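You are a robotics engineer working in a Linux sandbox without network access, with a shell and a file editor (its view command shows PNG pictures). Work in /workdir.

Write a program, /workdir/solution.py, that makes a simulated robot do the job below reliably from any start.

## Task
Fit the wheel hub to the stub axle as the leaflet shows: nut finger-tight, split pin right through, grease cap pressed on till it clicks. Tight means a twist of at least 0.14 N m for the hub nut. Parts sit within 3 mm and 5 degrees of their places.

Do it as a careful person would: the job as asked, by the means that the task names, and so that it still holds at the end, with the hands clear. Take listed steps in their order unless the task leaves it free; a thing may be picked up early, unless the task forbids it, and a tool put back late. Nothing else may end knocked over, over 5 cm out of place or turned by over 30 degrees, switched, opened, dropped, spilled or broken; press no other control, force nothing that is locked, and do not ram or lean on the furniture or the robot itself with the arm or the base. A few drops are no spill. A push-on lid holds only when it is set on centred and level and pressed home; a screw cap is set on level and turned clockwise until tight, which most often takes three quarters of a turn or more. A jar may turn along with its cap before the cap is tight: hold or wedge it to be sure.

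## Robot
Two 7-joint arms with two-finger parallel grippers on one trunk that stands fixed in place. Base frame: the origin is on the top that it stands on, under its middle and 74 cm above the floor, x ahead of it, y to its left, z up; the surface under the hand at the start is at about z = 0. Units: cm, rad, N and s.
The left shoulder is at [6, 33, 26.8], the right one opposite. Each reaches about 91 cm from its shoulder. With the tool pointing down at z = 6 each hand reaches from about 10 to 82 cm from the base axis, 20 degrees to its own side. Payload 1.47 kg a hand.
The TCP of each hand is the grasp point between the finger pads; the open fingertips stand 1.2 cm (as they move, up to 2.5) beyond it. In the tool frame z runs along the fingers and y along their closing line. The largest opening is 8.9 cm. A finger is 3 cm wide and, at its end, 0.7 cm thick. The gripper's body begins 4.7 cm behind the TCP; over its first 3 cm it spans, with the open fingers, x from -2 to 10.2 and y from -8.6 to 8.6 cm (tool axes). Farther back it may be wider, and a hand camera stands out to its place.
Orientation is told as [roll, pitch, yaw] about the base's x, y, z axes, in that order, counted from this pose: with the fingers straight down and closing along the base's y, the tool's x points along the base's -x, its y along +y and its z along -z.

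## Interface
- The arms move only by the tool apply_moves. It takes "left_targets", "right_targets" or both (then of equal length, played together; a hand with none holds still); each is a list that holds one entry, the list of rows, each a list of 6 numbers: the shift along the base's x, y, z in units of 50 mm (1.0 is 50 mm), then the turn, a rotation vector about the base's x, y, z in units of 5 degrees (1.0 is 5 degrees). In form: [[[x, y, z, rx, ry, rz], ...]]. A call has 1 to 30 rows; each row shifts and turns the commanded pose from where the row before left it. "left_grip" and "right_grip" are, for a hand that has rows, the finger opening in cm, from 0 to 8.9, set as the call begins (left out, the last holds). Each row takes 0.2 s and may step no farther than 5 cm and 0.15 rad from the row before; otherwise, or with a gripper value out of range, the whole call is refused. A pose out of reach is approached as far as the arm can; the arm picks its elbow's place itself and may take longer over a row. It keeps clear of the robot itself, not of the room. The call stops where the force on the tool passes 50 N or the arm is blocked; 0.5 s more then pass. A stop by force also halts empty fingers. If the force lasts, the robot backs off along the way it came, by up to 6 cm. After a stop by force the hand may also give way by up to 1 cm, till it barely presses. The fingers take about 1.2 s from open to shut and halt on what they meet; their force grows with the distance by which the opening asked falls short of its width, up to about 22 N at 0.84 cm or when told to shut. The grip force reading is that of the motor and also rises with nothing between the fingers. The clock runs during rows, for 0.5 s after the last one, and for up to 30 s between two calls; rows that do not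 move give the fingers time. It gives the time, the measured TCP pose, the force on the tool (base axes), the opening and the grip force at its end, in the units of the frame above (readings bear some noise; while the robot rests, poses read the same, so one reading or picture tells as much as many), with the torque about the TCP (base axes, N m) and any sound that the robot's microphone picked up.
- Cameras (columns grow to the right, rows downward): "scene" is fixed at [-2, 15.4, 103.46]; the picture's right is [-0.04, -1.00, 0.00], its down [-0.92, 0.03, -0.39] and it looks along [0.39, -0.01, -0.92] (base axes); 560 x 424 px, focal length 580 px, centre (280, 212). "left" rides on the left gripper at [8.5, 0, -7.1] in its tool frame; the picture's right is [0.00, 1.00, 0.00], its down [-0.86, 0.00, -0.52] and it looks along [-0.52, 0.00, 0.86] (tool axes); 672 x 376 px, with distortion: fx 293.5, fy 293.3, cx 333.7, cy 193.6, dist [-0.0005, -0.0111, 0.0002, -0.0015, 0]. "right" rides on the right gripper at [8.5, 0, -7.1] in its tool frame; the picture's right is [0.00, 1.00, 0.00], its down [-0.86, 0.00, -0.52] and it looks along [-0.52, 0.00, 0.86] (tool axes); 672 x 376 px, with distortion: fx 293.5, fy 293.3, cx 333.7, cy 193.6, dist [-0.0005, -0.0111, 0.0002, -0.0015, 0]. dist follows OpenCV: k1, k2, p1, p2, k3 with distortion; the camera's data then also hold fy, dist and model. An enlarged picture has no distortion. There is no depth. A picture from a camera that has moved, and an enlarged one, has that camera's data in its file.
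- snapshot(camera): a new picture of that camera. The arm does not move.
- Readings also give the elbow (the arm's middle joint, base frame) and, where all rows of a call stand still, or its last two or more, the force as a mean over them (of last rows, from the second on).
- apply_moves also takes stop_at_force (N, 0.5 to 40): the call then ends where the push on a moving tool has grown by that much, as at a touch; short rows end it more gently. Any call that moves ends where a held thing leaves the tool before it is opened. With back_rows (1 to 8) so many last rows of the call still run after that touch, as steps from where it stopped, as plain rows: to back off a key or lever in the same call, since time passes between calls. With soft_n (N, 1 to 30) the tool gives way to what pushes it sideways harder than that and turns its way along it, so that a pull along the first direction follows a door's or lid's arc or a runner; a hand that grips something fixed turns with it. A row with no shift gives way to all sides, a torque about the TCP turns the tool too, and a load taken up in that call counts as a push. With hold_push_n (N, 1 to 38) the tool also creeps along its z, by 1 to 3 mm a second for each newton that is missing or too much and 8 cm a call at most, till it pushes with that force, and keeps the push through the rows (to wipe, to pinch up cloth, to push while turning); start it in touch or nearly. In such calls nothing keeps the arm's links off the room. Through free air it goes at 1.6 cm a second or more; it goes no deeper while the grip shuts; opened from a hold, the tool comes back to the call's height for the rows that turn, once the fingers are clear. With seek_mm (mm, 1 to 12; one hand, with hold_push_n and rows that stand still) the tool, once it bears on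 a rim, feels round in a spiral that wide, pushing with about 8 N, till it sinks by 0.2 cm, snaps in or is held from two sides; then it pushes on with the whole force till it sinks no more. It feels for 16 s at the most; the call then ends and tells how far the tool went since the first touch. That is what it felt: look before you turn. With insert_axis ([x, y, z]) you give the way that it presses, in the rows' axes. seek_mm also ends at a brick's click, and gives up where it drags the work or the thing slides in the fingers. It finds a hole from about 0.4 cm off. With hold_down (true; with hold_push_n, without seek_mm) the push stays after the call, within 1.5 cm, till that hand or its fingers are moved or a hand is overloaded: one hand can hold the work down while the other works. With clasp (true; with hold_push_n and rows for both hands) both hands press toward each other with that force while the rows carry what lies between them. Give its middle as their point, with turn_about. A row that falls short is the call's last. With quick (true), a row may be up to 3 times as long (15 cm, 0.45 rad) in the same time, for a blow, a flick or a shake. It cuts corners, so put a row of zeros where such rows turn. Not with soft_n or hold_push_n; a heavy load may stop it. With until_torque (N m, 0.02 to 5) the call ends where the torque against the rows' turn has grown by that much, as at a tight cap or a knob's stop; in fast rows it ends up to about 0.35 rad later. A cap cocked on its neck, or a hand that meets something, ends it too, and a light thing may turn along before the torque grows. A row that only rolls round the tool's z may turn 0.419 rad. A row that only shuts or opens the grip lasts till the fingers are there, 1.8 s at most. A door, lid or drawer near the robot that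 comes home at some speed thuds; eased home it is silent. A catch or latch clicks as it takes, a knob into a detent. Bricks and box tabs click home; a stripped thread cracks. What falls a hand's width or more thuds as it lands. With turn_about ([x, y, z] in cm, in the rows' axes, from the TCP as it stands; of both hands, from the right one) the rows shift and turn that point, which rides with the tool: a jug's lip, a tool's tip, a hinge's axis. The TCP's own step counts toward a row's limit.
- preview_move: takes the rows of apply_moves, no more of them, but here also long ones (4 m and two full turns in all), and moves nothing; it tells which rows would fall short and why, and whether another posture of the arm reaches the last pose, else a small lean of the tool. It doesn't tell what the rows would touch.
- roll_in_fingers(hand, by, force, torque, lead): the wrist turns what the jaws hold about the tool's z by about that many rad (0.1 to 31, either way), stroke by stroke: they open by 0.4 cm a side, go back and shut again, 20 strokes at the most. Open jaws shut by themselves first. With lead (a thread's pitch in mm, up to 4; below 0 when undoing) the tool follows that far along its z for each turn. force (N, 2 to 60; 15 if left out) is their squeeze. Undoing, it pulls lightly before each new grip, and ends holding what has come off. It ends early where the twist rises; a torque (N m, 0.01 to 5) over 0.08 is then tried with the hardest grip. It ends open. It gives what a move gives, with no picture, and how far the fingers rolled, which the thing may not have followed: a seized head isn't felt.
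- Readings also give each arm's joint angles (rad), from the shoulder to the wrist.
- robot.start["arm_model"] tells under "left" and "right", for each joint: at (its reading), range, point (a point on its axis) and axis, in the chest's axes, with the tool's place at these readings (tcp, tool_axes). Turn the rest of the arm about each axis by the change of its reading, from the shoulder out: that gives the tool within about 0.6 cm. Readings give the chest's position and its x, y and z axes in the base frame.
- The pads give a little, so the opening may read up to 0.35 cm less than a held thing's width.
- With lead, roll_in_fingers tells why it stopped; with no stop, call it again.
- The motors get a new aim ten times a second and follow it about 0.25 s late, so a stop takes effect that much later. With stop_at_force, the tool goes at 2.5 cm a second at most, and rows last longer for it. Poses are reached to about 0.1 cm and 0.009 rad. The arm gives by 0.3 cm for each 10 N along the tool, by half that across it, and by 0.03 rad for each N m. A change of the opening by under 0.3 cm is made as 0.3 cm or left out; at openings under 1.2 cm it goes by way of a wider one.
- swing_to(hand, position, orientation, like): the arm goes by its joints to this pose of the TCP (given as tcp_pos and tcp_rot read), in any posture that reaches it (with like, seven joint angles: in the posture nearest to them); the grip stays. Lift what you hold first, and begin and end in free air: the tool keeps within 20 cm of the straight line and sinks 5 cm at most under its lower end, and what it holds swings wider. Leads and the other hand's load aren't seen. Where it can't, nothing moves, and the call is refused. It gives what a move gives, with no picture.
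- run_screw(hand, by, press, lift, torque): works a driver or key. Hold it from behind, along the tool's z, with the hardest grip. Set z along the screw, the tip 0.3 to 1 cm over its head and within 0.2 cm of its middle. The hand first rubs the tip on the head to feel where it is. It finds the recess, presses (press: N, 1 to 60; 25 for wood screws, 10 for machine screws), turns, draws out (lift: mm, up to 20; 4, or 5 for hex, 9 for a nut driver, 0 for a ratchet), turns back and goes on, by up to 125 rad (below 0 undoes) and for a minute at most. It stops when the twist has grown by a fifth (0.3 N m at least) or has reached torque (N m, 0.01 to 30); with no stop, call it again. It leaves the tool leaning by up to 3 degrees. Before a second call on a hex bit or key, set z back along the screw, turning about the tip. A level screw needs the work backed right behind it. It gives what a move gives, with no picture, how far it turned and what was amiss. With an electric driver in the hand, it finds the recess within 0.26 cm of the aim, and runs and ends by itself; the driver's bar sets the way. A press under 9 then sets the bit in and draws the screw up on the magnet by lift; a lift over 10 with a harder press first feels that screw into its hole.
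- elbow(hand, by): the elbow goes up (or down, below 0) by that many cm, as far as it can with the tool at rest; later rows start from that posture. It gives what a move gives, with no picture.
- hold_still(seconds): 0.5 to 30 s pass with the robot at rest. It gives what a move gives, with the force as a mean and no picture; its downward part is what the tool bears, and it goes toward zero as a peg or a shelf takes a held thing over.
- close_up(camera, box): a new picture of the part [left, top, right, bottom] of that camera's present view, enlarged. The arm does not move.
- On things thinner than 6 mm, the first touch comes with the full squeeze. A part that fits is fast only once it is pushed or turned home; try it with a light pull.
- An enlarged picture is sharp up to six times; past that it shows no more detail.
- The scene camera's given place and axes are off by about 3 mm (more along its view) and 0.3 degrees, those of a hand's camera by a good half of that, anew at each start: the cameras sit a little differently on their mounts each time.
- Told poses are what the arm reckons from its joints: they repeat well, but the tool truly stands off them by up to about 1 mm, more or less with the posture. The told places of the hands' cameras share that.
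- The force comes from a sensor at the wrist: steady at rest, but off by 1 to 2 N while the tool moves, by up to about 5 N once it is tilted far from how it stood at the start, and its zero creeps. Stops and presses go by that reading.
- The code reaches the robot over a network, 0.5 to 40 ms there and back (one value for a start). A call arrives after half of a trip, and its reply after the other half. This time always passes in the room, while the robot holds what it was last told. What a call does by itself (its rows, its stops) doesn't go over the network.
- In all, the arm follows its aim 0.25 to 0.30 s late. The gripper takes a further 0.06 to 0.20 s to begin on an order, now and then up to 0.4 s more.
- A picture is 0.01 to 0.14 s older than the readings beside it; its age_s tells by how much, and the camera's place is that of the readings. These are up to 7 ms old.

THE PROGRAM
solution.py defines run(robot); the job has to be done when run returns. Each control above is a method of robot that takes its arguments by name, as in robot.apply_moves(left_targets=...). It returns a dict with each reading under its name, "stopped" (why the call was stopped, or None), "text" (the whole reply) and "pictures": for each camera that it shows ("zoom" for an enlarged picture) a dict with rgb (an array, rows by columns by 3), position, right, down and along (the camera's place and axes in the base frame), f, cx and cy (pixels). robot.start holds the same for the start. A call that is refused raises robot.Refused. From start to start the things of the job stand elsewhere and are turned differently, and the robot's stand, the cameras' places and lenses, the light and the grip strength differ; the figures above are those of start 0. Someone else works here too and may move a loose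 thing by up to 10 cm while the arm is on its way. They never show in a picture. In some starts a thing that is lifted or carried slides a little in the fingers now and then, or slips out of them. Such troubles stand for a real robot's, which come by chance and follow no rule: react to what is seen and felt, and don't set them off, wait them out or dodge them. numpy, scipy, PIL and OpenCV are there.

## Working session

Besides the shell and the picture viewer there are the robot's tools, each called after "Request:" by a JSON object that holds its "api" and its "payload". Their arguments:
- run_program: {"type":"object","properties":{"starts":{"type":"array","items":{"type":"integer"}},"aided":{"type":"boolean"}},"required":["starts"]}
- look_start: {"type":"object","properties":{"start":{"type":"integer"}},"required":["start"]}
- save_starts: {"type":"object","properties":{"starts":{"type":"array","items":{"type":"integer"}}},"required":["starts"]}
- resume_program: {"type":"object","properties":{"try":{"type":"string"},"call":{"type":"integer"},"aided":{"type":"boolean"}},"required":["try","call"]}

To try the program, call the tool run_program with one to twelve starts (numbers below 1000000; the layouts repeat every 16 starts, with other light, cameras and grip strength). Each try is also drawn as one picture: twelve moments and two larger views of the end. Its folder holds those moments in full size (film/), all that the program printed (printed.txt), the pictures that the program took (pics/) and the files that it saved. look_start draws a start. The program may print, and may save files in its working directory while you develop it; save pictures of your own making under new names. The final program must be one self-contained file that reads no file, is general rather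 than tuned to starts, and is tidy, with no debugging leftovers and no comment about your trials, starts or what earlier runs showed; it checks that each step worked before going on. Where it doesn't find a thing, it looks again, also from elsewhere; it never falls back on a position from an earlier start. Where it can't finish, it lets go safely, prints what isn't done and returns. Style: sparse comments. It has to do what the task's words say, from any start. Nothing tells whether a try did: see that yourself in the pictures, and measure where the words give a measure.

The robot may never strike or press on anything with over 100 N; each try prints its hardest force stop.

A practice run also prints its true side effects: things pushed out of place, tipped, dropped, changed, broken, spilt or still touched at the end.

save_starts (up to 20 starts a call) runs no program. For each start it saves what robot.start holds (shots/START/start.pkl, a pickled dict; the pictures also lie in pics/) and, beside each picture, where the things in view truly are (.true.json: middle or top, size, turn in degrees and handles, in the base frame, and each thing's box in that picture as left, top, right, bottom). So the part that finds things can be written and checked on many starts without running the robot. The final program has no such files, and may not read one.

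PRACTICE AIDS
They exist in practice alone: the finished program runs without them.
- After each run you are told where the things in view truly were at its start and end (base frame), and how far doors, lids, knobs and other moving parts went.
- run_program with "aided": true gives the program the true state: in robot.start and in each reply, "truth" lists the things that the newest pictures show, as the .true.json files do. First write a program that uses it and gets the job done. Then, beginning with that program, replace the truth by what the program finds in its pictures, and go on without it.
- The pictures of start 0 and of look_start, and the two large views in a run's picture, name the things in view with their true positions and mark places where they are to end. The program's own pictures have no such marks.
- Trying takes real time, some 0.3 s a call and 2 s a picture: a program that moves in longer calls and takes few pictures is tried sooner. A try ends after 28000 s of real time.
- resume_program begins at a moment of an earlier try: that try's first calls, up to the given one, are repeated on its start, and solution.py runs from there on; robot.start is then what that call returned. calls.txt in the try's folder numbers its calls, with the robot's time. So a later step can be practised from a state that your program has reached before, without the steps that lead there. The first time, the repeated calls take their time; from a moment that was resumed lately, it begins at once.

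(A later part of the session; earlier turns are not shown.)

Request:
{"api": "run_program", "payload": {"starts": [32,33,34,35,36,37,38,39,40,41,42,43], "aided": true}}

```text
start 32: the program ran to its end; ended at 517 s after 327 calls; force stops 0; side effects: none; picture: runs/029_start32/film.png
truly, at the start (base frame, cm): brown grease seal middle [30.3, 34.1, 0.4], turned -131.0 degrees; large taper bearing middle [57.2, 23.4, 0.8], turned 108.0 degrees; black bearing spacer middle [37.2, 23.3, 1.1], turned 34.0 degrees; wheel hub middle [47.9, 13.7, 2.7], turned 133.0 degrees; small taper bearing middle [46.4, 41.8, 0.7], turned -117.0 degrees; thrust washer middle [30.2, -6.7, 1.5], turned -117.0 degrees; slotted nut lock middle [18.1, 12.1, 0.9], turned 91.0 degrees; split pin middle [27.4, -12.2, 1.5], turned -117.0 degrees; orange centring ring middle [12.4, 19.0, 0.5], turned -136.0 degrees; hub nut middle [12.6, 6.0, 0.5], turned -91.0 degrees; grease cap middle [26.4, 5.5, 1.9], turned -73.0 degrees; leaflet middle [60.0, -0.7, 13.3], turned -140.0 degrees; ribbed parts rest middle [28.7, -9.6, 0.7], turned -117.0 degrees
truly, at the end (base frame, cm): brown grease seal middle [33.9, 12.7, 4.6], turned 179.0 degrees; large taper bearing middle [33.9, 12.8, 5.8], turned 27.0 degrees; black bearing spacer middle [33.9, 12.8, 7.6], turned -61.0 degrees; wheel hub middle [33.9, 12.8, 7.8], turned 47.0 degrees; small taper bearing middle [33.9, 12.8, 9.5], turned -173.0 degrees; slotted nut lock middle [33.9, 12.7, 11.9], turned -136.0 degrees; orange centring ring middle [33.9, 12.8, 8.6], turned -111.0 degrees; hub nut middle [33.9, 12.7, 11.2], turned -105.0 degrees; grease cap middle [33.9, 12.8, 11.6], turned 7.0 degrees

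start 33: the program ran to its end; ended at 550 s after 366 calls; force stops 0; side effects: none; picture: runs/029_start33/film.png
truly, at the start (base frame, cm): brown grease seal middle [10.9, -18.9, 0.4], turned 91.0 degrees; large taper bearing middle [25.4, 5.6, 0.8], turned 139.0 degrees; black bearing spacer middle [26.6, -24.0, 1.1], turned -148.0 degrees; wheel hub middle [28.7, -8.5, 2.7], turned -29.0 degrees; small taper bearing middle [19.6, -29.3, 0.7], turned 65.0 degrees; thrust washer middle [55.1, -36.1, 1.5], turned -13.0 degrees; slotted nut lock middle [45.3, -50.9, 0.9], turned 125.0 degrees; split pin middle [61.2, -37.5, 1.5], turned -13.0 degrees; orange centring ring middle [39.3, -38.3, 0.5], turned -68.0 degrees; hub nut middle [35.3, -49.0, 0.5], turned 42.0 degrees; grease cap middle [42.5, -13.0, 1.9], turned -44.0 degrees; leaflet middle [56.7, -4.3, 13.3], turned -43.0 degrees
truly, at the end (base frame, cm): brown grease seal middle [33.2, -19.1, 4.6], turned 46.0 degrees; large taper bearing middle [33.3, -19.1, 5.8], turned 98.0 degrees; black bearing spacer middle [33.3, -19.1, 7.6], turned 32.0 degrees; wheel hub middle [33.3, -19.1, 7.8], turned -133.0 degrees; small taper bearing middle [33.3, -19.1, 9.5], turned 141.0 degrees; thrust washer middle [33.2, -19.1, 10.4], turned 36.0 degrees; slotted nut lock middle [33.3, -19.1, 11.9], turned -165.0 degrees; split pin middle [40.5, -23.5, 0.3], turned -48.0 degrees; orange centring ring middle [33.2, -19.1, 8.6], turned -13.0 degrees; hub nut middle [33.2, -19.1, 11.2], turned 45.0 degrees; grease cap middle [33.3, -19.1, 11.6], turned -40.0 degrees
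TROUBLE 73.8 the hand could not get at the grease seal
TROUBLE 90.4 the hand could not get at the grease seal
TROUBLE 298.6 the hub nut could not be lifted

start 34: the program ran to its end; ended at 90 s after 63 calls; force stops 0; side effects: none; picture: runs/029_start34/film.png
truly, at the start (base frame, cm): brown grease seal middle [28.4, 16.0, 0.4], turned 12.0 degrees; large taper bearing middle [17.5, -20.6, 0.8], turned -170.0 degrees; black bearing spacer middle [21.1, -13.2, 1.1], turned -130.0 degrees; wheel hub middle [42.2, -8.3, 2.7], turned 63.0 degrees; small taper bearing middle [24.1, 6.3, 0.7], turned -98.0 degrees; thrust washer middle [31.2, -54.2, 1.5], turned -120.0 degrees; slotted nut lock middle [42.2, -44.5, 0.9], turned 127.0 degrees; orange centring ring middle [45.5, -52.2, 0.5], turned -73.0 degrees; hub nut middle [21.3, -29.2, 0.5], turned 98.0 degrees; grease cap middle [34.0, -44.3, 1.9], turned 136.0 degrees; ribbed parts rest middle [29.5, -57.0, 0.7], turned -120.0 degrees; leaflet middle [62.6, -29.1, 13.3], turned -94.0 degrees
truly, at the end (base frame, cm): brown grease seal middle [28.4, 16.0, 0.4], turned 12.0 degrees; large taper bearing middle [17.5, -20.6, 0.8], turned -170.0 degrees; black bearing spacer middle [21.1, -13.2, 1.1], turned -130.0 degrees; wheel hub middle [42.2, -8.3, 2.7], turned 63.0 degrees; small taper bearing middle [24.1, 6.3, 0.7], turned -98.0 degrees; thrust washer middle [31.2, -54.2, 1.5], turned -120.0 degrees; slotted nut lock middle [42.2, -44.5, 0.9], turned 127.0 degrees; split pin middle [28.1, -59.5, 1.5], turned -120.0 degrees; orange centring ring middle [45.5, -52.2, 0.5], turned -73.0 degrees; hub nut middle [21.3, -29.2, 0.5], turned 98.0 degrees; grease cap middle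 [34.0, -44.3, 1.9], turned 136.0 degrees
TROUBLE 84.6 the right arm was held up on its way
TROUBLE 85.4 the right arm was held up on its way
TROUBLE 86.3 the right arm was held up on its way
TROUBLE 87.1 the right arm was held up on its way
TROUBLE 88.0 the right arm was held up on its way
TROUBLE 88.8 the right arm was held up on its way
Stopped: the right arm was held up on its way. Not fitted: grease seal, large bearing, bearing spacer, wheel hub, small bearing, thrust washer, hub nut, nut lock, split pin, centring ring, grease cap.
TROUBLE 89.6 the right arm was held up on its way
The hand is not drawn back all the way: the right arm was held up on its way.

start 35: the program ran to its end; ended at 689 s after 465 calls; force stops 0; side effects: none; picture: runs/029_start35/film.png
truly, at the start (base frame, cm): brown grease seal middle [14.5, 24.8, 0.4], turned -71.0 degrees; large taper bearing middle [37.4, 47.8, 0.8], turned 4.0 degrees; black bearing spacer middle [30.0, 44.7, 1.1], turned 105.0 degrees; wheel hub middle [29.5, 33.2, 2.7], turned -29.0 degrees; thrust washer middle [22.0, 3.4, 1.5], turned -118.0 degrees; slotted nut lock middle [11.5, -4.0, 0.9], turned -28.0 degrees; split pin middle [19.0, -2.0, 1.5], turned -118.0 degrees; orange centring ring middle [25.1, -12.9, 0.5], turned 69.0 degrees; hub nut middle [4.7, 17.2, 0.5], turned -38.0 degrees; grease cap middle [20.3, 13.5, 1.9], turned -40.0 degrees; leaflet middle [52.9, 17.7, 13.3], turned -100.0 degrees; ribbed parts rest middle [20.4, 0.5, 0.7], turned -118.0 degrees
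truly, at the end (base frame, cm): brown grease seal middle [25.0, 23.0, 4.6], turned 8.0 degrees; large taper bearing middle [37.1, 49.0, 0.8], turned 99.0 degrees; black bearing spacer middle [30.0, 44.7, 1.1], turned 105.0 degrees; wheel hub middle [29.5, 33.2, 2.7], turned -29.0 degrees; small taper bearing middle [19.7, 61.1, 0.7], turned -19.0 degrees; thrust washer middle [22.0, 3.4, 1.5], turned -118.0 degrees; slotted nut lock middle [11.5, -4.0, 0.9], turned -28.0 degrees; split pin middle [19.0, -2.0, 1.5], turned -118.0 degrees; orange centring ring middle [25.1, -12.9, 0.5], turned 69.0 degrees; hub nut middle [4.7, 17.2, 0.5], turned -38.0 degrees; grease cap middle [20.3, 13.5, 1.9], turned -40.0 degrees
TROUBLE 120.5 the left arm was held up on its way
TROUBLE 216.6 the large bearing does not go down the axle
TROUBLE 328.3 the large bearing does not go down the axle
TROUBLE 425.7 the large bearing does not go down the axle
TROUBLE 537.2 the large bearing does not go down the axle
TROUBLE 664.8 the large bearing does not go down the axle
Stopped: the large bearing does not go down the axle. Not fitted: large bearing, bearing spacer, wheel hub, small bearing, thrust washer, hub nut, nut lock, split pin, centring ring, grease cap.

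start 36: the program ran to its end; ended at 297 s after 189 calls; force stops 0; side effects: none; picture: runs/029_start36/film.png
truly, at the start (base frame, cm): brown grease seal middle [21.5, -21.1, 0.4], turned -90.0 degrees; large taper bearing middle [18.7, -1.3, 0.8], turned -144.0 degrees; black bearing spacer middle [17.5, -10.9, 1.1], turned -33.0 degrees; wheel hub middle [33.2, -4.7, 2.7], turned 96.0 degrees; small taper bearing middle [14.2, 13.0, 0.7], turned 156.0 degrees; thrust washer middle [58.4, -31.8, 1.5], turned -52.0 degrees; slotted nut lock middle [42.3, -43.3, 0.9], turned 137.0 degrees; split pin middle [62.2, -36.7, 1.5], turned -52.0 degrees; orange centring ring middle [74.3, -28.6, 0.5], turned 37.0 degrees; hub nut middle [42.0, -36.3, 0.5], turned -85.0 degrees; grease cap middle [33.7, -28.4, 1.9], turned -53.0 degrees; leaflet middle [58.0, 4.6, 13.3], turned -50.0 degrees; ribbed parts rest middle [60.4, -34.4, 0.7], turned -52.0 degrees
truly, at the end (base frame, cm): brown grease seal middle [36.8, -15.5, 4.6], turned -81.0 degrees; large taper bearing middle [17.8, -2.0, 0.8], turned -163.0 degrees; black bearing spacer middle [17.5, -10.9, 1.1], turned -33.0 degrees; wheel hub middle [33.2, -4.7, 2.7], turned 96.0 degrees; small taper bearing middle [14.2, 13.0, 0.7], turned 156.0 degrees; thrust washer middle [58.4, -31.8, 1.5], turned -52.0 degrees; slotted nut lock middle [42.3, -43.3, 0.9], turned 137.0 degrees; orange centring ring middle [74.3, -28.6, 0.5], turned 37.0 degrees; hub nut middle [42.0, -36.3, 0.5], turned -85.0 degrees; grease cap middle [33.7, -28.4, 1.9], turned -53.0 degrees
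TROUBLE 125.1 the large bearing could not be lifted
TROUBLE 161.7 the large bearing could not be lifted
TROUBLE 191.6 the large bearing could not be lifted
TROUBLE 218.8 the large bearing could not be lifted
TROUBLE 249.5 the large bearing could not be lifted
TROUBLE 279.1 the large bearing could not be lifted
Stopped: the large bearing could not be lifted. Not fitted: large bearing, bearing spacer, wheel hub, small bearing, thrust washer, hub nut, nut lock, split pin, centring ring, grease cap.

start 37: the program ran to its end; ended at 293 s after 197 calls; force stops 0; side effects: none; picture: runs/029_start37/film.png
truly, at the start (base frame, cm): brown grease seal middle [26.1, 48.0, 0.4], turned 19.0 degrees; large taper bearing middle [44.4, 38.7, 0.8], turned 136.0 degrees; black bearing spacer middle [26.3, 36.0, 1.1], turned -104.0 degrees; wheel hub middle [49.8, 24.4, 2.7], turned 132.0 degrees; small taper bearing middle [60.0, 33.7, 0.7], turned 122.0 degrees; thrust washer middle [13.9, 8.5, 1.5], turned -114.0 degrees; split pin middle [11.4, 2.9, 1.5], turned -114.0 degrees; orange centring ring middle [40.1, 8.9, 0.5], turned 174.0 degrees; hub nut middle [37.2, 27.0, 0.5], turned -26.0 degrees; grease cap middle [24.3, 13.6, 1.9], turned -123.0 degrees; leaflet middle [54.7, -0.2, 13.3], turned -132.0 degrees; ribbed parts rest middle [12.6, 5.5, 0.7], turned -114.0 degrees
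truly, at the end (base frame, cm): brown grease seal middle [33.9, 19.8, 4.6], turned -98.0 degrees; large taper bearing middle [43.4, 38.9, 0.8], turned 162.0 degrees; black bearing spacer middle [26.3, 36.0, 1.1], turned -104.0 degrees; wheel hub middle [49.8, 24.4, 2.7], turned 132.0 degrees; small taper bearing middle [60.0, 33.7, 0.7], turned 122.0 degrees; thrust washer middle [13.9, 8.5, 1.5], turned -114.0 degrees; slotted nut lock middle [12.4, 16.3, 0.9], turned 165.0 degrees; split pin middle [11.4, 2.9, 1.5], turned -114.0 degrees; orange centring ring middle [40.1, 8.9, 0.5], turned 174.0 degrees; hub nut middle [37.2, 27.0, 0.5], turned -26.0 degrees; grease cap middle [24.3, 13.6, 1.9], turned -123.0 degrees
TROUBLE 81.3 the fingers missed the grease seal
TROUBLE 139.8 the large bearing could not be lifted
TROUBLE 159.8 the large bearing could not be lifted
TROUBLE 190.2 the large bearing could not be lifted
TROUBLE 219.0 the large bearing could not be lifted
TROUBLE 248.8 the large bearing could not be lifted
TROUBLE 278.1 the large bearing could not be lifted
Stopped: the large bearing could not be lifted. Not fitted: large bearing, bearing spacer, wheel hub, small bearing, thrust washer, hub nut, nut lock, split pin, centring ring, grease cap.

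start 38: the program ran to its end; ended at 494 s after 323 calls; force stops 0; side effects: none; picture: runs/029_start38/film.png
truly, at the start (base frame, cm): brown grease seal middle [17.1, -1.2, 0.4], turned 71.0 degrees; large taper bearing middle [44.1, -20.9, 0.8], turned -22.0 degrees; black bearing spacer middle [25.9, -20.8, 1.1], turned 67.0 degrees; wheel hub middle [30.1, -6.7, 2.7], turned -142.0 degrees; small taper bearing middle [37.8, 0.9, 0.7], turned 130.0 degrees; thrust washer middle [64.8, -20.6, 1.5], turned -39.0 degrees; slotted nut lock middle [35.4, -38.2, 0.9], turned 5.0 degrees; split pin middle [69.6, -24.6, 1.5], turned -39.0 degrees; orange centring ring middle [58.0, -26.3, 0.5], turned -162.0 degrees; hub nut middle [36.7, -25.7, 0.5], turned -160.0 degrees; grease cap middle [48.8, -13.5, 1.9], turned -60.0 degrees; leaflet middle [54.7, 10.0, 13.3], turned -50.0 degrees; ribbed parts rest middle [67.4, -22.7, 0.7], turned -39.0 degrees
truly, at the end (base frame, cm): brown grease seal middle [36.8, -15.6, 4.6], turned 79.0 degrees; large taper bearing middle [36.7, -15.6, 5.8], turned 82.0 degrees; black bearing spacer middle [36.7, -15.6, 7.6], turned -142.0 degrees; wheel hub middle [36.7, -15.6, 7.8], turned 137.0 degrees; small taper bearing middle [36.7, -15.6, 9.5], turned 44.0 degrees; thrust washer middle [36.7, -15.6, 10.4], turned 52.0 degrees; slotted nut lock middle [36.7, -15.6, 11.9], turned 16.0 degrees; orange centring ring middle [36.8, -15.7, 8.6], turned -127.0 degrees; hub nut middle [36.8, -15.6, 11.2], turned -75.0 degrees; grease cap middle [36.7, -15.6, 11.6], turned -54.0 degrees

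start 39: the program ran to its end; ended at 487 s after 304 calls; force stops 0; side effects: none; picture: runs/029_start39/film.png
truly, at the start (base frame, cm): brown grease seal middle [26.7, -18.1, 0.4], turned 151.0 degrees; black bearing spacer middle [11.5, -19.3, 1.1], turned -115.0 degrees; wheel hub middle [27.9, 3.3, 2.7], turned 34.0 degrees; small taper bearing middle [14.9, -3.3, 0.7], turned 116.0 degrees; thrust washer middle [50.9, -18.5, 1.5], turned -17.0 degrees; slotted nut lock middle [38.1, -4.1, 0.9], turned 54.0 degrees; split pin middle [56.9, -20.2, 1.5], turned -17.0 degrees; orange centring ring middle [72.2, -32.8, 0.5], turned 132.0 degrees; hub nut middle [35.2, -33.4, 0.5], turned 145.0 degrees; grease cap middle [39.2, -26.3, 1.9], turned 57.0 degrees; leaflet middle [62.0, -1.6, 13.3], turned -52.0 degrees; ribbed parts rest middle [54.1, -19.4, 0.7], turned -17.0 degrees
truly, at the end (base frame, cm): brown grease seal middle [36.8, -15.6, 4.6], turned -8.0 degrees; large taper bearing middle [36.7, -15.6, 5.8], turned -112.0 degrees; black bearing spacer middle [36.7, -15.6, 7.6], turned -136.0 degrees; wheel hub middle [36.7, -15.6, 7.8], turned 46.0 degrees; small taper bearing middle [36.7, -15.6, 9.5], turned 142.0 degrees; thrust washer middle [36.7, -15.6, 10.4], turned 72.0 degrees; slotted nut lock middle [36.8, -15.6, 11.9], turned 135.0 degrees; orange centring ring middle [72.2, -32.8, 0.5], turned 132.0 degrees; hub nut middle [36.8, -15.6, 11.2], turned -75.0 degrees; grease cap middle [39.2, -26.3, 1.9], turned 57.0 degrees
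TROUBLE 395.8 the fingers missed the nut lock
TROUBLE 482.0 there is no room to take the split pin
TROUBLE 482.0 there is no room to take the split pin
TROUBLE 482.0 there is no room to take the split pin
TROUBLE 482.0 there is no room to take the split pin
TROUBLE 482.0 there is no room to take the split pin
TROUBLE 482.0 there is no room to take the split pin
Stopped: there is no room to take the split pin. Not fitted: split pin, centring ring, grease cap.

start 40: the program ran to its end; ended at 77 s after 59 calls; force stops 0; side effects: none; picture: runs/029_start40/film.png
truly, at the start (base frame, cm): brown grease seal middle [23.2, 19.7, 0.4], turned -66.0 degrees; large taper bearing middle [25.2, -19.8, 0.8], turned 165.0 degrees; black bearing spacer middle [16.3, -23.6, 1.1], turned 88.0 degrees; wheel hub middle [23.7, 0.9, 2.7], turned 83.0 degrees; small taper bearing middle [45.5, -4.4, 0.7], turned -126.0 degrees; thrust washer middle [43.4, -23.3, 1.5], turned -36.0 degrees; slotted nut lock middle [69.7, -32.2, 0.9], turned 18.0 degrees; split pin middle [48.3, -27.0, 1.5], turned -36.0 degrees; orange centring ring middle [45.6, -39.5, 0.5], turned 99.0 degrees; hub nut middle [36.5, -30.7, 0.5], turned -22.0 degrees; grease cap middle [50.9, -16.2, 1.9], turned 118.0 degrees; leaflet middle [60.0, 1.4, 13.3], turned -45.0 degrees; ribbed parts rest middle [46.0, -25.3, 0.7], turned -36.0 degrees
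truly, at the end (base frame, cm): brown grease seal middle [23.2, 19.7, 0.4], turned -66.0 degrees; large taper bearing middle [25.2, -19.8, 0.8], turned 165.0 degrees; black bearing spacer middle [16.3, -23.6, 1.1], turned 88.0 degrees; wheel hub middle [23.7, 0.9, 2.7], turned 83.0 degrees; small taper bearing middle [45.5, -4.4, 0.7], turned -126.0 degrees; thrust washer middle [43.4, -23.3, 1.5], turned -36.0 degrees; slotted nut lock middle [69.7, -32.2, 0.9], turned 18.0 degrees; split pin middle [48.3, -27.0, 1.5], turned -36.0 degrees; orange centring ring middle [45.6, -39.5, 0.5], turned 99.0 degrees; hub nut middle [36.5, -30.7, 0.5], turned -22.0 degrees; grease cap middle [50.9, -16.2, 1.9], turned 118.0 degrees; leaflet middle [60.0, 1.4, 13.3], turned -45.0 degrees
TROUBLE 70.0 the right arm was held up on its way
TROUBLE 70.8 the right arm was held up on its way
TROUBLE 73.4 the right arm was held up on its way
TROUBLE 74.2 the right arm was held up on its way
TROUBLE 75.1 the right arm was held up on its way
TROUBLE 76.0 the right arm was held up on its way
Stopped: the right arm was held up on its way. Not fitted: grease seal, large bearing, bearing spacer, wheel hub, small bearing, thrust washer, hub nut, nut lock, split pin, centring ring, grease cap.
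TROUBLE 77.3 the right arm was held up on its way
The hand is not drawn back all the way: the right arm was held up on its way.

start 41: the program ran to its end; ended at 578 s after 369 calls; force stops 0; side effects: none; picture: runs/029_start41/film.png
truly, at the start (base frame, cm): brown grease seal middle [34.9, 4.3, 0.4], turned 55.0 degrees; large taper bearing middle [22.2, -32.1, 0.8], turned -173.0 degrees; black bearing spacer middle [12.2, -4.9, 1.1], turned 98.0 degrees; wheel hub middle [25.9, -16.5, 2.7], turned -117.0 degrees; small taper bearing middle [38.8, -13.9, 0.7], turned 120.0 degrees; thrust washer middle [28.6, -48.0, 1.5], turned -83.0 degrees; slotted nut lock middle [46.7, -21.7, 0.9], turned 75.0 degrees; split pin middle [29.4, -54.1, 1.5], turned -83.0 degrees; orange centring ring middle [26.4, -69.3, 0.5], turned -119.0 degrees; hub nut middle [17.5, -39.2, 0.5], turned -50.0 degrees; grease cap middle [37.3, -35.9, 1.9], turned -126.0 degrees; leaflet middle [63.9, -18.9, 13.3], turned -86.0 degrees
truly, at the end (base frame, cm): brown grease seal middle [35.0, -27.0, 4.6], turned 105.0 degrees; large taper bearing middle [35.0, -27.0, 5.8], turned -132.0 degrees; black bearing spacer middle [35.0, -27.0, 7.6], turned 99.0 degrees; wheel hub middle [34.9, -27.0, 7.8], turned -179.0 degrees; small taper bearing middle [35.0, -27.0, 9.5], turned 68.0 degrees; thrust washer middle [35.1, -27.0, 10.4], turned -25.0 degrees; slotted nut lock middle [35.0, -26.9, 11.9], turned 92.0 degrees; split pin middle [35.0, -26.9, 12.2], turned -93.0 degrees; orange centring ring middle [35.0, -27.0, 8.6], turned -59.0 degrees; hub nut middle [35.0, -27.0, 11.2], turned 0.0 degrees; grease cap middle [34.9, -27.0, 11.6], turned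 -36.0 degrees
TROUBLE 87.4 the grease seal is not in the hand as it should be

start 42: the program ran to its end; ended at 84 s after 59 calls; force stops 0; side effects: none; picture: runs/029_start42/film.png
truly, at the start (base frame, cm): brown grease seal middle [9.9, 9.3, 0.4], turned 87.0 degrees; large taper bearing middle [19.2, -23.9, 0.8], turned -95.0 degrees; wheel hub middle [21.5, 1.5, 2.7], turned 74.0 degrees; small taper bearing middle [21.1, 19.9, 0.7], turned -66.0 degrees; thrust washer middle [53.2, -28.7, 1.5], turned -75.0 degrees; slotted nut lock middle [23.4, -34.4, 0.9], turned 36.0 degrees; split pin middle [54.7, -34.7, 1.5], turned -75.0 degrees; orange centring ring middle [48.6, -48.4, 0.5], turned 129.0 degrees; hub nut middle [34.9, -21.6, 0.5], turned 110.0 degrees; grease cap middle [44.9, -19.7, 1.9], turned 90.0 degrees; leaflet middle [52.8, 0.4, 13.3], turned -43.0 degrees; ribbed parts rest middle [54.0, -31.9, 0.7], turned -75.0 degrees
truly, at the end (base frame, cm): brown grease seal middle [9.9, 9.3, 0.4], turned 87.0 degrees; large taper bearing middle [19.2, -23.9, 0.8], turned -95.0 degrees; black bearing spacer middle [16.3, -13.0, 1.1], turned -49.0 degrees; wheel hub middle [21.5, 1.5, 2.7], turned 74.0 degrees; small taper bearing middle [21.1, 19.9, 0.7], turned -66.0 degrees; thrust washer middle [53.2, -28.7, 1.5], turned -75.0 degrees; slotted nut lock middle [23.4, -34.4, 0.9], turned 36.0 degrees; split pin middle [54.7, -34.7, 1.5], turned -75.0 degrees; orange centring ring middle [48.6, -48.4, 0.5], turned 129.0 degrees; hub nut middle [34.9, -21.6, 0.5], turned 110.0 degrees; grease cap middle [44.9, -19.7, 1.9], turned 90.0 degrees; leaflet middle [52.8, 0.4, 13.3], turned -43.0 degrees
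TROUBLE 76.7 the right arm was held up on its way
TROUBLE 77.7 the right arm was held up on its way
TROUBLE 78.8 the right arm was held up on its way
TROUBLE 80.2 the right arm was held up on its way
TROUBLE 81.7 the right arm was held up on its way
TROUBLE 83.7 the right arm was held up on its way
Stopped: the right arm was held up on its way. Not fitted: grease seal, large bearing, bearing spacer, wheel hub, small bearing, thrust washer, hub nut, nut lock, split pin, centring ring, grease cap.
TROUBLE 84.5 the right arm was held up on its way
The hand is not drawn back all the way: the right arm was held up on its way.

start 43: the program ran to its end; ended at 794 s after 534 calls; force stops 0; side effects: none; picture: runs/029_start43/film.png
truly, at the start (base frame, cm): brown grease seal middle [38.0, -34.2, 0.4], turned -36.0 degrees; large taper bearing middle [31.3, 14.5, 0.8], turned 39.0 degrees; black bearing spacer middle [18.0, -24.8, 1.1], turned -19.0 degrees; wheel hub middle [32.1, -4.1, 2.7], turned -68.0 degrees; small taper bearing middle [16.5, 18.8, 0.7], turned 46.0 degrees; thrust washer middle [54.5, -36.6, 1.5], turned -25.0 degrees; slotted nut lock middle [49.2, -9.7, 0.9], turned -99.0 degrees; split pin middle [60.1, -39.2, 1.5], turned -25.0 degrees; orange centring ring middle [42.1, -49.8, 0.5], turned -176.0 degrees; hub nut middle [29.4, -31.0, 0.5], turned -9.0 degrees; grease cap middle [45.4, -29.3, 1.9], turned 14.0 degrees; ribbed parts rest middle [57.5, -38.0, 0.7], turned -25.0 degrees; leaflet middle [61.9, 1.9, 13.3], turned -42.0 degrees
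truly, at the end (base frame, cm): brown grease seal middle [36.7, -15.5, 4.6], turned 8.0 degrees; large taper bearing middle [36.8, -15.6, 5.8], turned -47.0 degrees; black bearing spacer middle [36.7, -15.6, 7.6], turned 38.0 degrees; wheel hub middle [36.7, -15.6, 7.8], turned -43.0 degrees; small taper bearing middle [36.7, -15.6, 9.5], turned 113.0 degrees; thrust washer middle [36.8, -15.5, 10.4], turned 133.0 degrees; slotted nut lock middle [36.8, -15.6, 11.9], turned -104.0 degrees; orange centring ring middle [36.8, -15.6, 8.6], turned -72.0 degrees; hub nut middle [36.8, -15.6, 11.2], turned 105.0 degrees; grease cap middle [36.7, -15.6, 11.6], turned 75.0 degrees
TROUBLE 160.9 the fingers missed the bearing spacer
TROUBLE 284.6 the right arm was held up on its way
TROUBLE 580.4 the centring ring does not go down the axle
TROUBLE 682.9 the centring ring does not go down the axle
TROUBLE 741.1 the grease cap could not be lifted
```

```bash
cd /workdir; cat > dev/lg <<'EOF'
#!/bin/bash
# lg run t0 t1
awk -v a=$2 -v b=$3 '$1+0>=a && $1+0<=b' /workdir/runs/$1*/log.txt | sed -e 's/  */ /g; s/\[ /[/g; s/ \]/]/g; s/apply_moves //; s/ -> None//; s/hand out of reach, approached as far as the arm can/OOR/; s/stopped in row/st/; s/ (\(left\|right\) hand)//; s/, /,/g' | cut -c1-${4:-250}
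EOF
chmod +x dev/lg; for s in 34 40 42; do echo == $s; dev/lg 029_start$s 60 90 | grep -v note | head -8; done; echo == 35; dev/lg 029_start35 105 150 | head -24; echo == 36; dev/lg 029_start36 105 128; echo == 37;  dev/lg 029_start37 70 82; dev/lg 029_start37 125 142
```

```text
== 34
 64.0 look_round #47 missing ['grease seal','small bearing']
 69.2 look_round #51 missing ['grease seal']
 81.1 look_round #56 missing []
 81.1 plan_grasp -> <right turn 245 lean 0 shift 0> 
 81.1 #57 [28.78,7.94,32.98] F [0.2,0.0,0.2] ['right OOR: row 11 (row 11: the arm would meet the other arm; short by 0.3 cm and 0.035 rad)']
 84.6 TROUBLE in travel : the right arm was held up on its way p[28.78 7.94 32.98] F[0.2 0. 0.2] Mz-0.01 o7.08 g0.0
 84.6 put_back #57
 84.6 plan_grasp -> <right turn 280 lean 0 shift 0> 
== 40
 65.7 look_round #52 missing []
 65.7 plan_grasp -> <right turn 250 lean 0 shift 0> 
 65.7 #53 [30.84,10.25,33.05] F [-0.3,0.0,0.3] ['right OOR: row 11 (row 11: the arm would meet the other arm; short by 2.8 cm and 0.105 rad)']
 70.0 TROUBLE in travel : the right arm was held up on its way p[30.84 10.25 33.05] F[-0.3 0. 0.3] Mz-0.01 o7.08 g0.0
 70.0 put_back #53
 70.0 plan_grasp -> <right turn 215 lean 0 shift 0> 
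 70.0 #54 [30.87,10.21,33.03] F [-0.1,-0.1,0.1] ['right OOR: row 1 (row 1: the arm would meet the other arm; short by 3.0 cm and 0.052 rad)']
 70.8 TROUBLE in travel : the right arm was held up on its way p[30.87 10.21 33.03] F[-0.1 -0.1 0.1] Mz-0.01 o7.08 g0.1
== 42
 65.3 look_round #48 missing ['grease seal']
 71.0 look_round #52 missing []
 71.0 plan_grasp -> <right turn 260 lean 0 shift 0> 
 71.0 #53 [19.56,2.86,32.99] F [-0.3,0.1,0.2] ['right OOR: row 18 (row 18: the arm would meet the other arm; short by 1.4 cm and 0.122 rad)']
 76.7 TROUBLE in travel : the right arm was held up on its way p[19.56 2.86 32.99] F[-0.3 0.1 0.2] Mz0.0 o7.08 g0.0
 76.7 put_back #53
 76.7 plan_grasp -> <right turn 225 lean 0 shift 0> 
 76.7 #54 [19.57,2.84,33.0] F [-0.4,0.3,0.2] ['right OOR: row 1 (row 1: the arm would meet the other arm; short by 2.8 cm and 0.105 rad)']
== 35
 109.3 approach -> <large bearing [37.38 47.79 -0.02] 0.0 q0.88> <left turn 210 lean 0 shift 0> #78 TRUE [37.4,47.8,0.8] z[0.0,1.5] yaw 4.0 tilt 0
 112.8 #81 [37.36,47.82,2.12] F [0.0,0.0,0.4] ['st 8: touch']
 118.9 pick -> <hold [0.01 0. 2.38] pitch 0.1 yaw 0.0> p[37.36 47.82 9.36] F[0. 0.2 -1.1] Mz0.0 o4.75 g27.4
 118.9 #85 [37.37,47.81,19.21] F [0.3,-0.1,0.2] ['heard: thud','st 4: the held thing left the tool']
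 120.5 TROUBLE in travel : the left arm was held up on its way p[37.37 47.81 19.21] F[0.3 -0.1 0.2] Mz0.0 o2.48 g0.9
 122.6 #88 [37.4,47.8,3.92] F [-0.3,0.0,0.7] ['st 21: touch']
 129.3 put_back #90
 132.5 note #94<large bearing [36.11 49.26 -0.01] 0.0 q0.43>
 132.5 look_round #94 missing []
 132.5 plan_grasp -> <left turn 175 lean 0 shift 0> 
 136.3 approach -> <large bearing [36.05 49.28 -0.15] 0.0 q0.40> <left turn 175 lean 0 shift 0> #97 TRUE [36.2,49.3,0.8] z[0.0,1.5] yaw 98.0 tilt 180
 140.2 #100 [36.05,49.35,2.1] F [0.1,-0.2,0.4] ['st 6: touch']
 146.1 pick -> <hold [0.04 0. 2.67] pitch 0.1 yaw 0.0> p[36.03 49.31 9.34] F[-0.1 0.1 -1.4] Mz0.0 o4.82 g27.3
== 36
 106.1 lower foot [0.05 -0.01 6.25] p[36.79 -15.58 8.66] F[0. 0. 0.] Mz-0.01 o5.56 g27.5
 109.3 axle_in -> [36.76 -15.56 -0.02] from [36.78 -15.55 -0.02]
 109.3 on_axle -> <grease seal [36.76 -15.52 4.25] -0.0 q0.63> True #76 A0.63[36.76 -15.52 4.25]t0 B0.71[36.76 -15.52 4.36]t4 TRUE [36.8,-15.5,4.6] z[4.2,4.9] yaw -81.0 tilt 0
 109.3 fit ======== grease seal #76
 109.3 plan_grasp -> <right turn 0 lean 0 shift 0> 
 115.5 approach -> <large bearing [18.64 -1.28 0.02] -0.0 q0.90> <right turn 0 lean 0 shift 0> #79 TRUE [18.7,-1.3,0.8] z[0.0,1.5] yaw -144.0 tilt 0
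 119.1 #82 [18.71,-1.24,2.11] F [0.2,0.2,0.7] ['st 9: touch']
 124.1 #85 [18.69,-1.29,6.37] F [-0.1,0.0,0.0] ['st 3: the held thing left the tool']
 125.1 TROUBLE in pick : the large bearing could not be lifted p[18.69 -1.29 6.37] F[-0.1 0. 0.] Mz-0.01 o1.08 g0.7
 126.7 #88 [18.64,-1.24,3.94] F [0.2,0.2,0.3] ['st 21: touch']
== 37
 71.6 approach -> <grease seal [26.13 48.06 0.05] 0.0 q0.89> <left turn 215 lean 0 shift 0> #52 TRUE [26.1,48.0,0.4] z[0.0,0.7] yaw 19.0 tilt 0
 75.2 #55 [26.14,48.08,2.57] F [0.0,-0.2,0.8] ['st 5: touch']
 81.3 TROUBLE in pick : the fingers missed the grease seal p[26.08 48.06 10.21] F[0.1 0.2 0.4] Mz0.0 o7.07 g0.0
 125.1 axle_in -> [33.98 19.8 0.] from [33.98 19.79 0.]
 125.1 on_axle -> <grease seal [34. 19.77 4.27] 0.0 q0.65> True #87 A0.65[34. 19.77 4.27]t0 B0.67[34.01 19.76 4.37]t1 TRUE [33.9,19.8,4.6] z[4.2,4.9] yaw -98.0 tilt 0
 125.1 fit ======== grease seal #87
 125.1 plan_grasp -> <left turn 240 lean 0 shift 0> 
 130.4 approach -> <large bearing [44.46 38.67 0.02] -0.0 q0.92> <left turn 240 lean 0 shift 0> #90 TRUE [44.4,38.7,0.8] z[0.0,1.5] yaw 136.0 tilt 0
 134.0 #93 [44.5,38.68,2.11] F [0.0,0.0,0.8] ['st 8: touch']
 138.6 #96 [44.42,38.67,6.48] F [0.0,0.0,-0.3] ['st 4: the held thing left the tool']
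 139.8 TROUBLE in pick : the large bearing could not be lifted p[44.42 38.67 6.48] F[0. 0. -0.3] Mz-0.01 o0.29 g1.3
 139.8 put_back #96
```

```bash
cd /workdir; dev/lg 029_start37 82 100 200; echo == 33; dev/lg 029_start33 60 95 200|grep -v note; dev/lg 029_start33 285 306 200; dev/lg 029_start33 440 490 260; echo == 41; dev/lg 029_start41 75 100 260
```

```text
 89.7 put_back #63
 92.5 note #67<grease seal [21.32 51.34 0.01] -0.0 q0.85>
 92.5 look_round #67 missing []
 92.5 plan_grasp -> <left turn 250 lean 0 shift 0> 
 96.6 approach -> <grease seal [21.25 51.31 0.08] -0.0 q0.95> <left turn 250 lean 0 shift 0> #70 TRUE [21.2,51.2,0.4] z[0.0,0.7] yaw 16.0 tilt 0
== 33
 63.8 look_round #51 missing []
 63.8 plan_grasp -> <right turn 230 lean 0.1 shift 0.4> 
 70.9 approach -> <grease seal [10.99 -18.78 0.12] -0.0 q0.92> <right turn 230 lean 0.1 shift 0.4> #54 TRUE [10.9,-18.9,0.4] z[0.0,0.7] yaw 91.0 tilt 0
 71.7 #56 [11.85,-17.81,8.36] F [-0.4,0.0,0.1] ["right OOR: row 2 (row 2: the arm would meet the robot's body; short by 0.5 cm and 0.0 rad)"]
 73.8 TROUBLE in pick : the hand could not get at the grease seal p[12.23 -17.26 15.35] F[0. 0. -0.2] Mz-0.01 o7.07 g0.1
 73.8 put_back #57
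 77.6 look_round #63 missing []
 77.6 plan_grasp -> <right turn 230 lean 0.2 shift 0> 
 82.3 approach -> <grease seal [10.99 -18.75 0.12] 0.0 q0.93> <right turn 230 lean 0.2 shift 0> #66 TRUE [10.9,-18.9,0.4] z[0.0,0.7] yaw 91.0 tilt 0
 90.4 TROUBLE in pick : the hand could not get at the grease seal p[12.23 -17.34 10.04] F[-0.1 0. 0.] Mz0.0 o7.07 g0.2
 90.4 put_back #70
 94.5 look_round #76 missing []
 94.5 plan_grasp -> <right turn 270 lean 0.1 shift 0.4> 
 285.9 axle_in -> [33.33 -19.05 0.11] from [33.34 -19.05 0.11]
 285.9 on_axle -> <thrust washer [33.31 -19.01 10.34] -0.0 q0.86> True #195 A0.86[33.31 -19.01 10.34]t0 B0.70[33.34 -19.02 10.55]t4 TRUE [33.2,-19.1,10.4] z[10.2,10.7] yaw 36.0 tilt 0
 285.9 fit ======== thrust washer #195
 285.9 plan_grasp -> <right turn 120 lean 0 shift 0> 
 290.6 approach -> <hub nut [35.45 -49.05 0.14] 11.9 q0.88> <right turn 120 lean 0 shift 0> #198 TRUE [35.3,-49.0,0.5] z[0.0,1.0] yaw 42.0 tilt 0
 297.1 #203 [35.48,-49.05,9.65] F [-0.4,0.0,0.0] ['st 5: the held thing left the tool']
 298.6 TROUBLE in pick : the hub nut could not be lifted p[35.48 -49.05 9.65] F[-0.4 0. 0.] Mz0.0 o0.0 g21.1
 298.6 put_back #203
 302.3 note #208<hub nut [37.42 -47.17 0.02] 11.2 q0.82>
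 302.3 look_round #209 missing []
 302.3 plan_grasp -> <right turn 180 lean 0 shift 0> 
 440.4 measure_hold -> <hold [0. -0.01 2.63] pitch 0.0 yaw -150.0> #287 A0.55[33.32 -19.07 13.88]t0 B0.57[33.26 -19.13 13.8]t0 o3.29 g27.4 was [0.01 -0. 2.61] TRUE [33.2,-19.1,14.6] z[13.8,15.5] yaw -165.0 tilt 0
 442.0 #290 [33.37,-19.06,13.77] F [-0.4,0.3,0.8] ['st 11: touch']
 445.0 lower foot [0.04 -0.01 11.02] p[33.37 -19.06 13.77] F[-0.4 0.3 0.8] Mz0.0 o3.29 g27.4
 447.3 axle_in -> [33.33 -19.07 0.11] from [33.34 -19.05 0.11]
 447.3 on_axle -> <nut lock [33.37 -19.11 11.13] 16.7 q0.64> True #293 A0.64[33.37 -19.11 11.13]t0 B0.42[33.43 -19.06 11.28]t5 TRUE [33.3,-19.1,11.9] z[11.0,12.7] yaw -165.0 tilt 0
 447.3 fit ======== nut lock #293
 447.3 plan_grasp -> <right turn 0 lean 0 shift 1.25> 
 452.0 approach -> <split pin [62.78 -37.78 1.3] 166.6 q0.86> <right turn 0 lean 0 shift 1.25> #296 TRUE [61.2,-37.5,1.5] z[1.3,1.6] yaw -13.0 tilt 0
 456.3 #299 [64.01,-38.06,3.91] F [-0.8,0.5,1.1] ['st 7: touch']
 461.8 pick -> <hold [-1.26 -0. 2.72] pitch 0.0 yaw -0.4> p[64.01 -38.09 10.92] F[-0.4 0.1 0.2] Mz0.0 o0.96 g27.8
 466.7 measure_hold -> <hold [-2.87 -0.06 4.17] pitch 8.5 yaw -0.1> #306 A0.54[37.21 -22.95 13.57]t0 B0.73[36.18 -21.85 12.12]t9 o0.96 g28.1 was [-1.26 -0. 2.72] TRUE [36.0,-22.0,13.8] z[13.7,14.0] yaw -44.0 tilt 0
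 468.4 measure_hold -> <hold [-2.86 -0.06 4.17] pitch 8.5 yaw -0.2> #308 A0.63[37.28 -23.05 13.61]t0 B0.71[36.81 -22.54 12.82]t8 o0.96 g27.7 was [-2.87 -0.06 4.17] TRUE [37.0,-22.9,15.3] z[14.8,15.8] yaw -44.0 tilt 9
 469.3 axle_in -> [33.37 -19.08 0.11] from [33.34 -19.05 0.11]
 479.6 fit_pin -> <split pin [34.35 -20.07 12.33] 134.9 q0.00> #317TRUE [40.5,-23.5,0.3] z[-0.3,1.0] yaw -48.0 tilt 90
 479.6 fit ======== split pin #317
 479.6 plan_grasp -> <right turn 170 lean 0 shift 0> 
 484.3 approach -> <centring ring [39.51 -38.29 0.14] -0.0 q0.93> <right turn 170 lean 0 shift 0> #321 TRUE [39.3,-38.3,0.5] z[0.0,1.0] yaw -68.0 tilt 0
== 41
 75.4 #56 [34.9,4.35,1.79] F [0.1,-0.1,0.2] ['st 12: touch']
 82.2 pick -> <hold [-0.02 -0. 2.35] pitch 0.1 yaw 0.1> p[34.89 4.37 9.46] F[0.5 0.2 -0.5] Mz-0.01 o4.28 g1.5
 87.4 TROUBLE in check_hold : the grease seal is not in the hand as it should be p[35.02 -27.06 16.1] F[0.2 0.1 -0.1] Mz0.0 o4.2 g0.0
```

```bash
cd /workdir; echo == 43; dev/lg 029_start43 150 170 200;  dev/lg 029_start43 270 300 200; dev/lg 029_start43 520 560 260;  dev/lg 029_start43 725 750 200; echo == 39; dev/lg 029_start39 380 410 200; grep -h "fit_pin" runs/029*/log.txt
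```

```text
== 43
 150.2 approach -> <bearing spacer [18.2 -24.78 -0.01] -0.0 q0.90> <right turn 215 lean 0.1 shift 0.8> #103 TRUE [19.9,-25.3,1.2] z[0.0,2.4] yaw -21.0 tilt 1
 160.9 TROUBLE in pick : the fingers missed the bearing spacer p[19.61 -23.84 9.92] F[-0.3 0. 0.5] Mz0.0 o4.6 g0.0
 273.4 approach -> <thrust washer [54.5 -36.6 1.35] -0.0 q0.96> <right turn 175 lean 0 shift 0> #183 TRUE [54.5,-36.6,1.5] z[1.3,1.8] yaw -25.0 tilt 0
 281.5 pick -> <hold [-0.01 -0. 2.55] pitch 0.1 yaw -0.2> p[54.49 -36.61 10.81] F[-0.5 0.5 -0.1] Mz0.0 o3.6 g28.5
 282.8 #190 [43.61,-20.47,19.3] F [-0.4,-0.2,0.6] ['st 7: the held thing left the tool']
 284.6 TROUBLE in travel : the right arm was held up on its way p[43.61 -20.47 19.3] F[-0.4 -0.2 0.6] Mz0.01 o0.0 g22.9
 284.6 put_back #190
 286.9 note #194<split pin [61.38 -39.83 1.3] 154.1 q0.46>
 286.9 note #195<thrust washer [45.77 -21.97 0.01] -0.0 q0.88>
 286.9 look_round #195 missing []
 286.9 plan_grasp -> <right turn 120 lean 0 shift 0> 
 293.6 approach -> <thrust washer [45.67 -22. -0.] 0.0 q0.94> <right turn 120 lean 0 shift 0> #199 TRUE [45.7,-21.9,0.2] z[0.0,0.5] yaw 27.0 tilt 0
 520.9 #339 [36.81,-15.53,12.12] F [-0.6,0.5,0.3] ['st 3: touch']
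 524.2 measure_hold -> <hold [-0.07 -0.01 2.12] pitch 11.0 yaw 0.0> #341 A0.41[36.56 -15.84 13.86]t1 B0.78[36.72 -15.68 13.92]t11 o5.88 g26.8 was [-0.02 -0.01 2.21] TRUE [36.8,-15.6,14.4] z[13.2,15.7] yaw -105.0 tilt 11
 525.3 measure_hold -> <hold [-0.07 -0.01 2.12] pitch 11.0 yaw 0.0> #343 A0.83[36.78 -15.6 13.79]t0 B0.84[36.78 -15.6 13.79]t0 o5.88 g26.8 was [-0.07 -0.01 2.12] TRUE [36.8,-15.6,14.3] z[13.8,14.8] yaw -106.0 tilt 0
 527.0 #346 [36.54,-15.84,12.32] F [-0.4,0.5,0.4] ['st 14: touch']
 530.3 #347 [36.57,-15.81,12.28] F [-0.2,0.2,0.3] ['st 3: touch']
 533.6 measure_hold -> <hold [-0.1 -0.01 2.09] pitch 15.3 yaw 0.0> #349 A0.64[36.62 -15.72 13.75]t0 B0.87[36.75 -15.59 13.82]t4 o5.88 g27.4 was [-0.07 -0.01 2.12] TRUE [36.8,-15.6,14.3] z[13.5,15.1] yaw -106.0 tilt 4
 534.5 measure_hold -> <hold [-0.1 -0.01 2.1] pitch 15.4 yaw 0.0> #351 A0.86[36.75 -15.63 13.84]t0 B0.85[36.74 -15.63 13.83]t0 o5.88 g26.9 was [-0.1 -0.01 2.09] TRUE [36.7,-15.6,14.4] z[13.8,14.9] yaw -106.0 tilt 0
 536.2 #354 [36.37,-15.88,12.28] F [0.2,0.2,0.6] ['st 14: touch']
 539.5 #355 [36.39,-15.91,12.17] F [-0.2,0.4,0.4] ['st 3: touch']
 542.8 measure_hold -> <hold [-0.14 -0.01 2.07] pitch 20.6 yaw 0.0> #357 A0.56[36.56 -15.72 13.8]t0 B0.84[36.66 -15.6 13.86]t5 o5.88 g27.2 was [-0.1 -0.01 2.1] TRUE [36.7,-15.6,14.4] z[13.5,15.2] yaw -105.0 tilt 5
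 543.7 measure_hold -> <hold [-0.14 -0.01 2.07] pitch 20.7 yaw 0.0> #359 A0.79[36.73 -15.63 13.89]t0 B0.78[36.73 -15.63 13.89]t0 o5.88 g26.8 was [-0.14 -0.01 2.07] TRUE [36.7,-15.6,14.4] z[13.8,14.9] yaw -106.0 tilt 1
 545.4 #362 [36.26,-16.1,10.61] F [0.2,0.3,1.2] ['st 20: touch']
 549.9 #363 [36.26,-16.1,10.61] F [0.1,0.3,1.7] ['st 3: touch']
 553.7 measure_hold -> <hold [-0.14 -0.01 2.07] pitch 20.7 yaw 0.0> #365 A0.78[36.69 -15.69 13.79]t0 B0.78[36.69 -15.69 13.79]t0 o5.88 g27.2 was [-0.14 -0.01 2.07] TRUE [36.7,-15.7,14.3] z[13.8,14.9] yaw -106.0 tilt 1
 555.4 #368 [36.35,-16.1,12.28] F [-0.8,0.8,0.8] ['st 14: touch']
 558.6 #369 [36.36,-16.06,12.25] F [-0.7,0.9,0.7] ['st 3: touch']
 726.6 lower foot [-0. 0.01 8.11] p[36.72 -15.64 10.36] F[-0.4 0.1 0.4] Mz0.01 o5.88 g27.3
 729.4 axle_in -> [36.77 -15.59 -0.03] from [36.75 -15.6 -0.03]
 729.4 on_axle -> <centring ring [36.77 -15.6 8.14] -0.0 q0.59> True #491 A0.59[36.77 -15.6 8.14]t0 B0.47[36.71 -15.62 8.32]t17 TRUE [36.7,-15.6,8.6] z[8.1,9.1] yaw -72.0 tilt 0
 729.4 fit ======== centring ring #491
 729.4 plan_grasp -> <right turn 185 lean 0 shift 0> 
 732.5 approach -> <grease cap [45.49 -29.37 0.02] -0.0 q0.90> <right turn 185 lean 0 shift 0> #494 TRUE [45.4,-29.3,1.9] z[0.0,3.9] yaw 14.0 tilt 0
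 739.6 #499 [45.52,-29.34,10.82] F [-0.5,0.6,0.0] ['st 5: the held thing left the tool']
 741.1 TROUBLE in pick : the grease cap could not be lifted p[45.52 -29.34 10.82] F[-0.5 0.6 0.] Mz0.0 o2.72 g1.4
 741.9 #501 [45.54,-29.36,6.25] F [-0.7,0.5,0.9] ['st 18: touch']
 748.3 put_back #503
== 39
 380.3 axle_in -> [36.76 -15.56 -0.01] from [36.75 -15.56 -0.01]
 380.3 on_axle -> <hub nut [36.76 -15.54 10.74] 14.9 q0.88> True #237 A0.88[36.76 -15.54 10.74]t0 B0.17[36.76 -15.51 11.61]t14 TRUE [36.8,-15.6,11.2] z[10.7,11.7] yaw -75.0 tilt 0
 380.3 fit ======== hub nut #237
 380.3 plan_grasp -> <right turn 170 lean 0 shift 0> 
 386.1 approach -> <nut lock [38.07 -4.05 0.02] 53.8 q0.54> <right turn 170 lean 0 shift 0> #241 TRUE [38.1,-4.1,0.9] z[0.0,1.7] yaw 54.0 tilt 0
 395.8 TROUBLE in pick : the fingers missed the nut lock p[38.03 -4.05 9.61] F[0.4 -0.6 0.2] Mz-0.01 o4.53 g0.1
 404.1 put_back #251
 407.0 note #255<nut lock [47.11 -6.17 0.] 58.3 q0.61>
 407.0 look_round #255 missing []
 407.0 plan_grasp -> <left turn 340 lean -0.12 shift -0.8> 
 440.8 fit_pin -> <split pin [32.96 11.74 12.22] 45.0 q0.00> #280TRUE [34.0, 12.7, 12.2] z[12.0, 12.5] yaw -135.0 tilt 15
 479.6 fit_pin -> <split pin [ 34.35 -20.07  12.33] 134.9 q0.00> #317TRUE [40.5, -23.5, 0.3] z[-0.3, 1.0] yaw -48.0 tilt 90
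 419.5 fit_pin -> <split pin [ 37.66 -16.54  12.21] 135.2 q0.00> #270TRUE [36.7, -15.6, 12.2] z[12.0, 12.5] yaw -45.0 tilt 15
 499.4 fit_pin -> <split pin [ 34.98 -28.46  12.17] 90.1 q0.00> #322TRUE [35.1, -26.7, 12.2] z[12.0, 12.5] yaw -91.0 tilt 15
 495.1 fit_pin -> <split pin [ 37.77 -16.58  12.19] 135.1 q0.00> #321TRUE [36.7, -15.4, 12.2] z[12.0, 12.5] yaw -45.0 tilt 15
```

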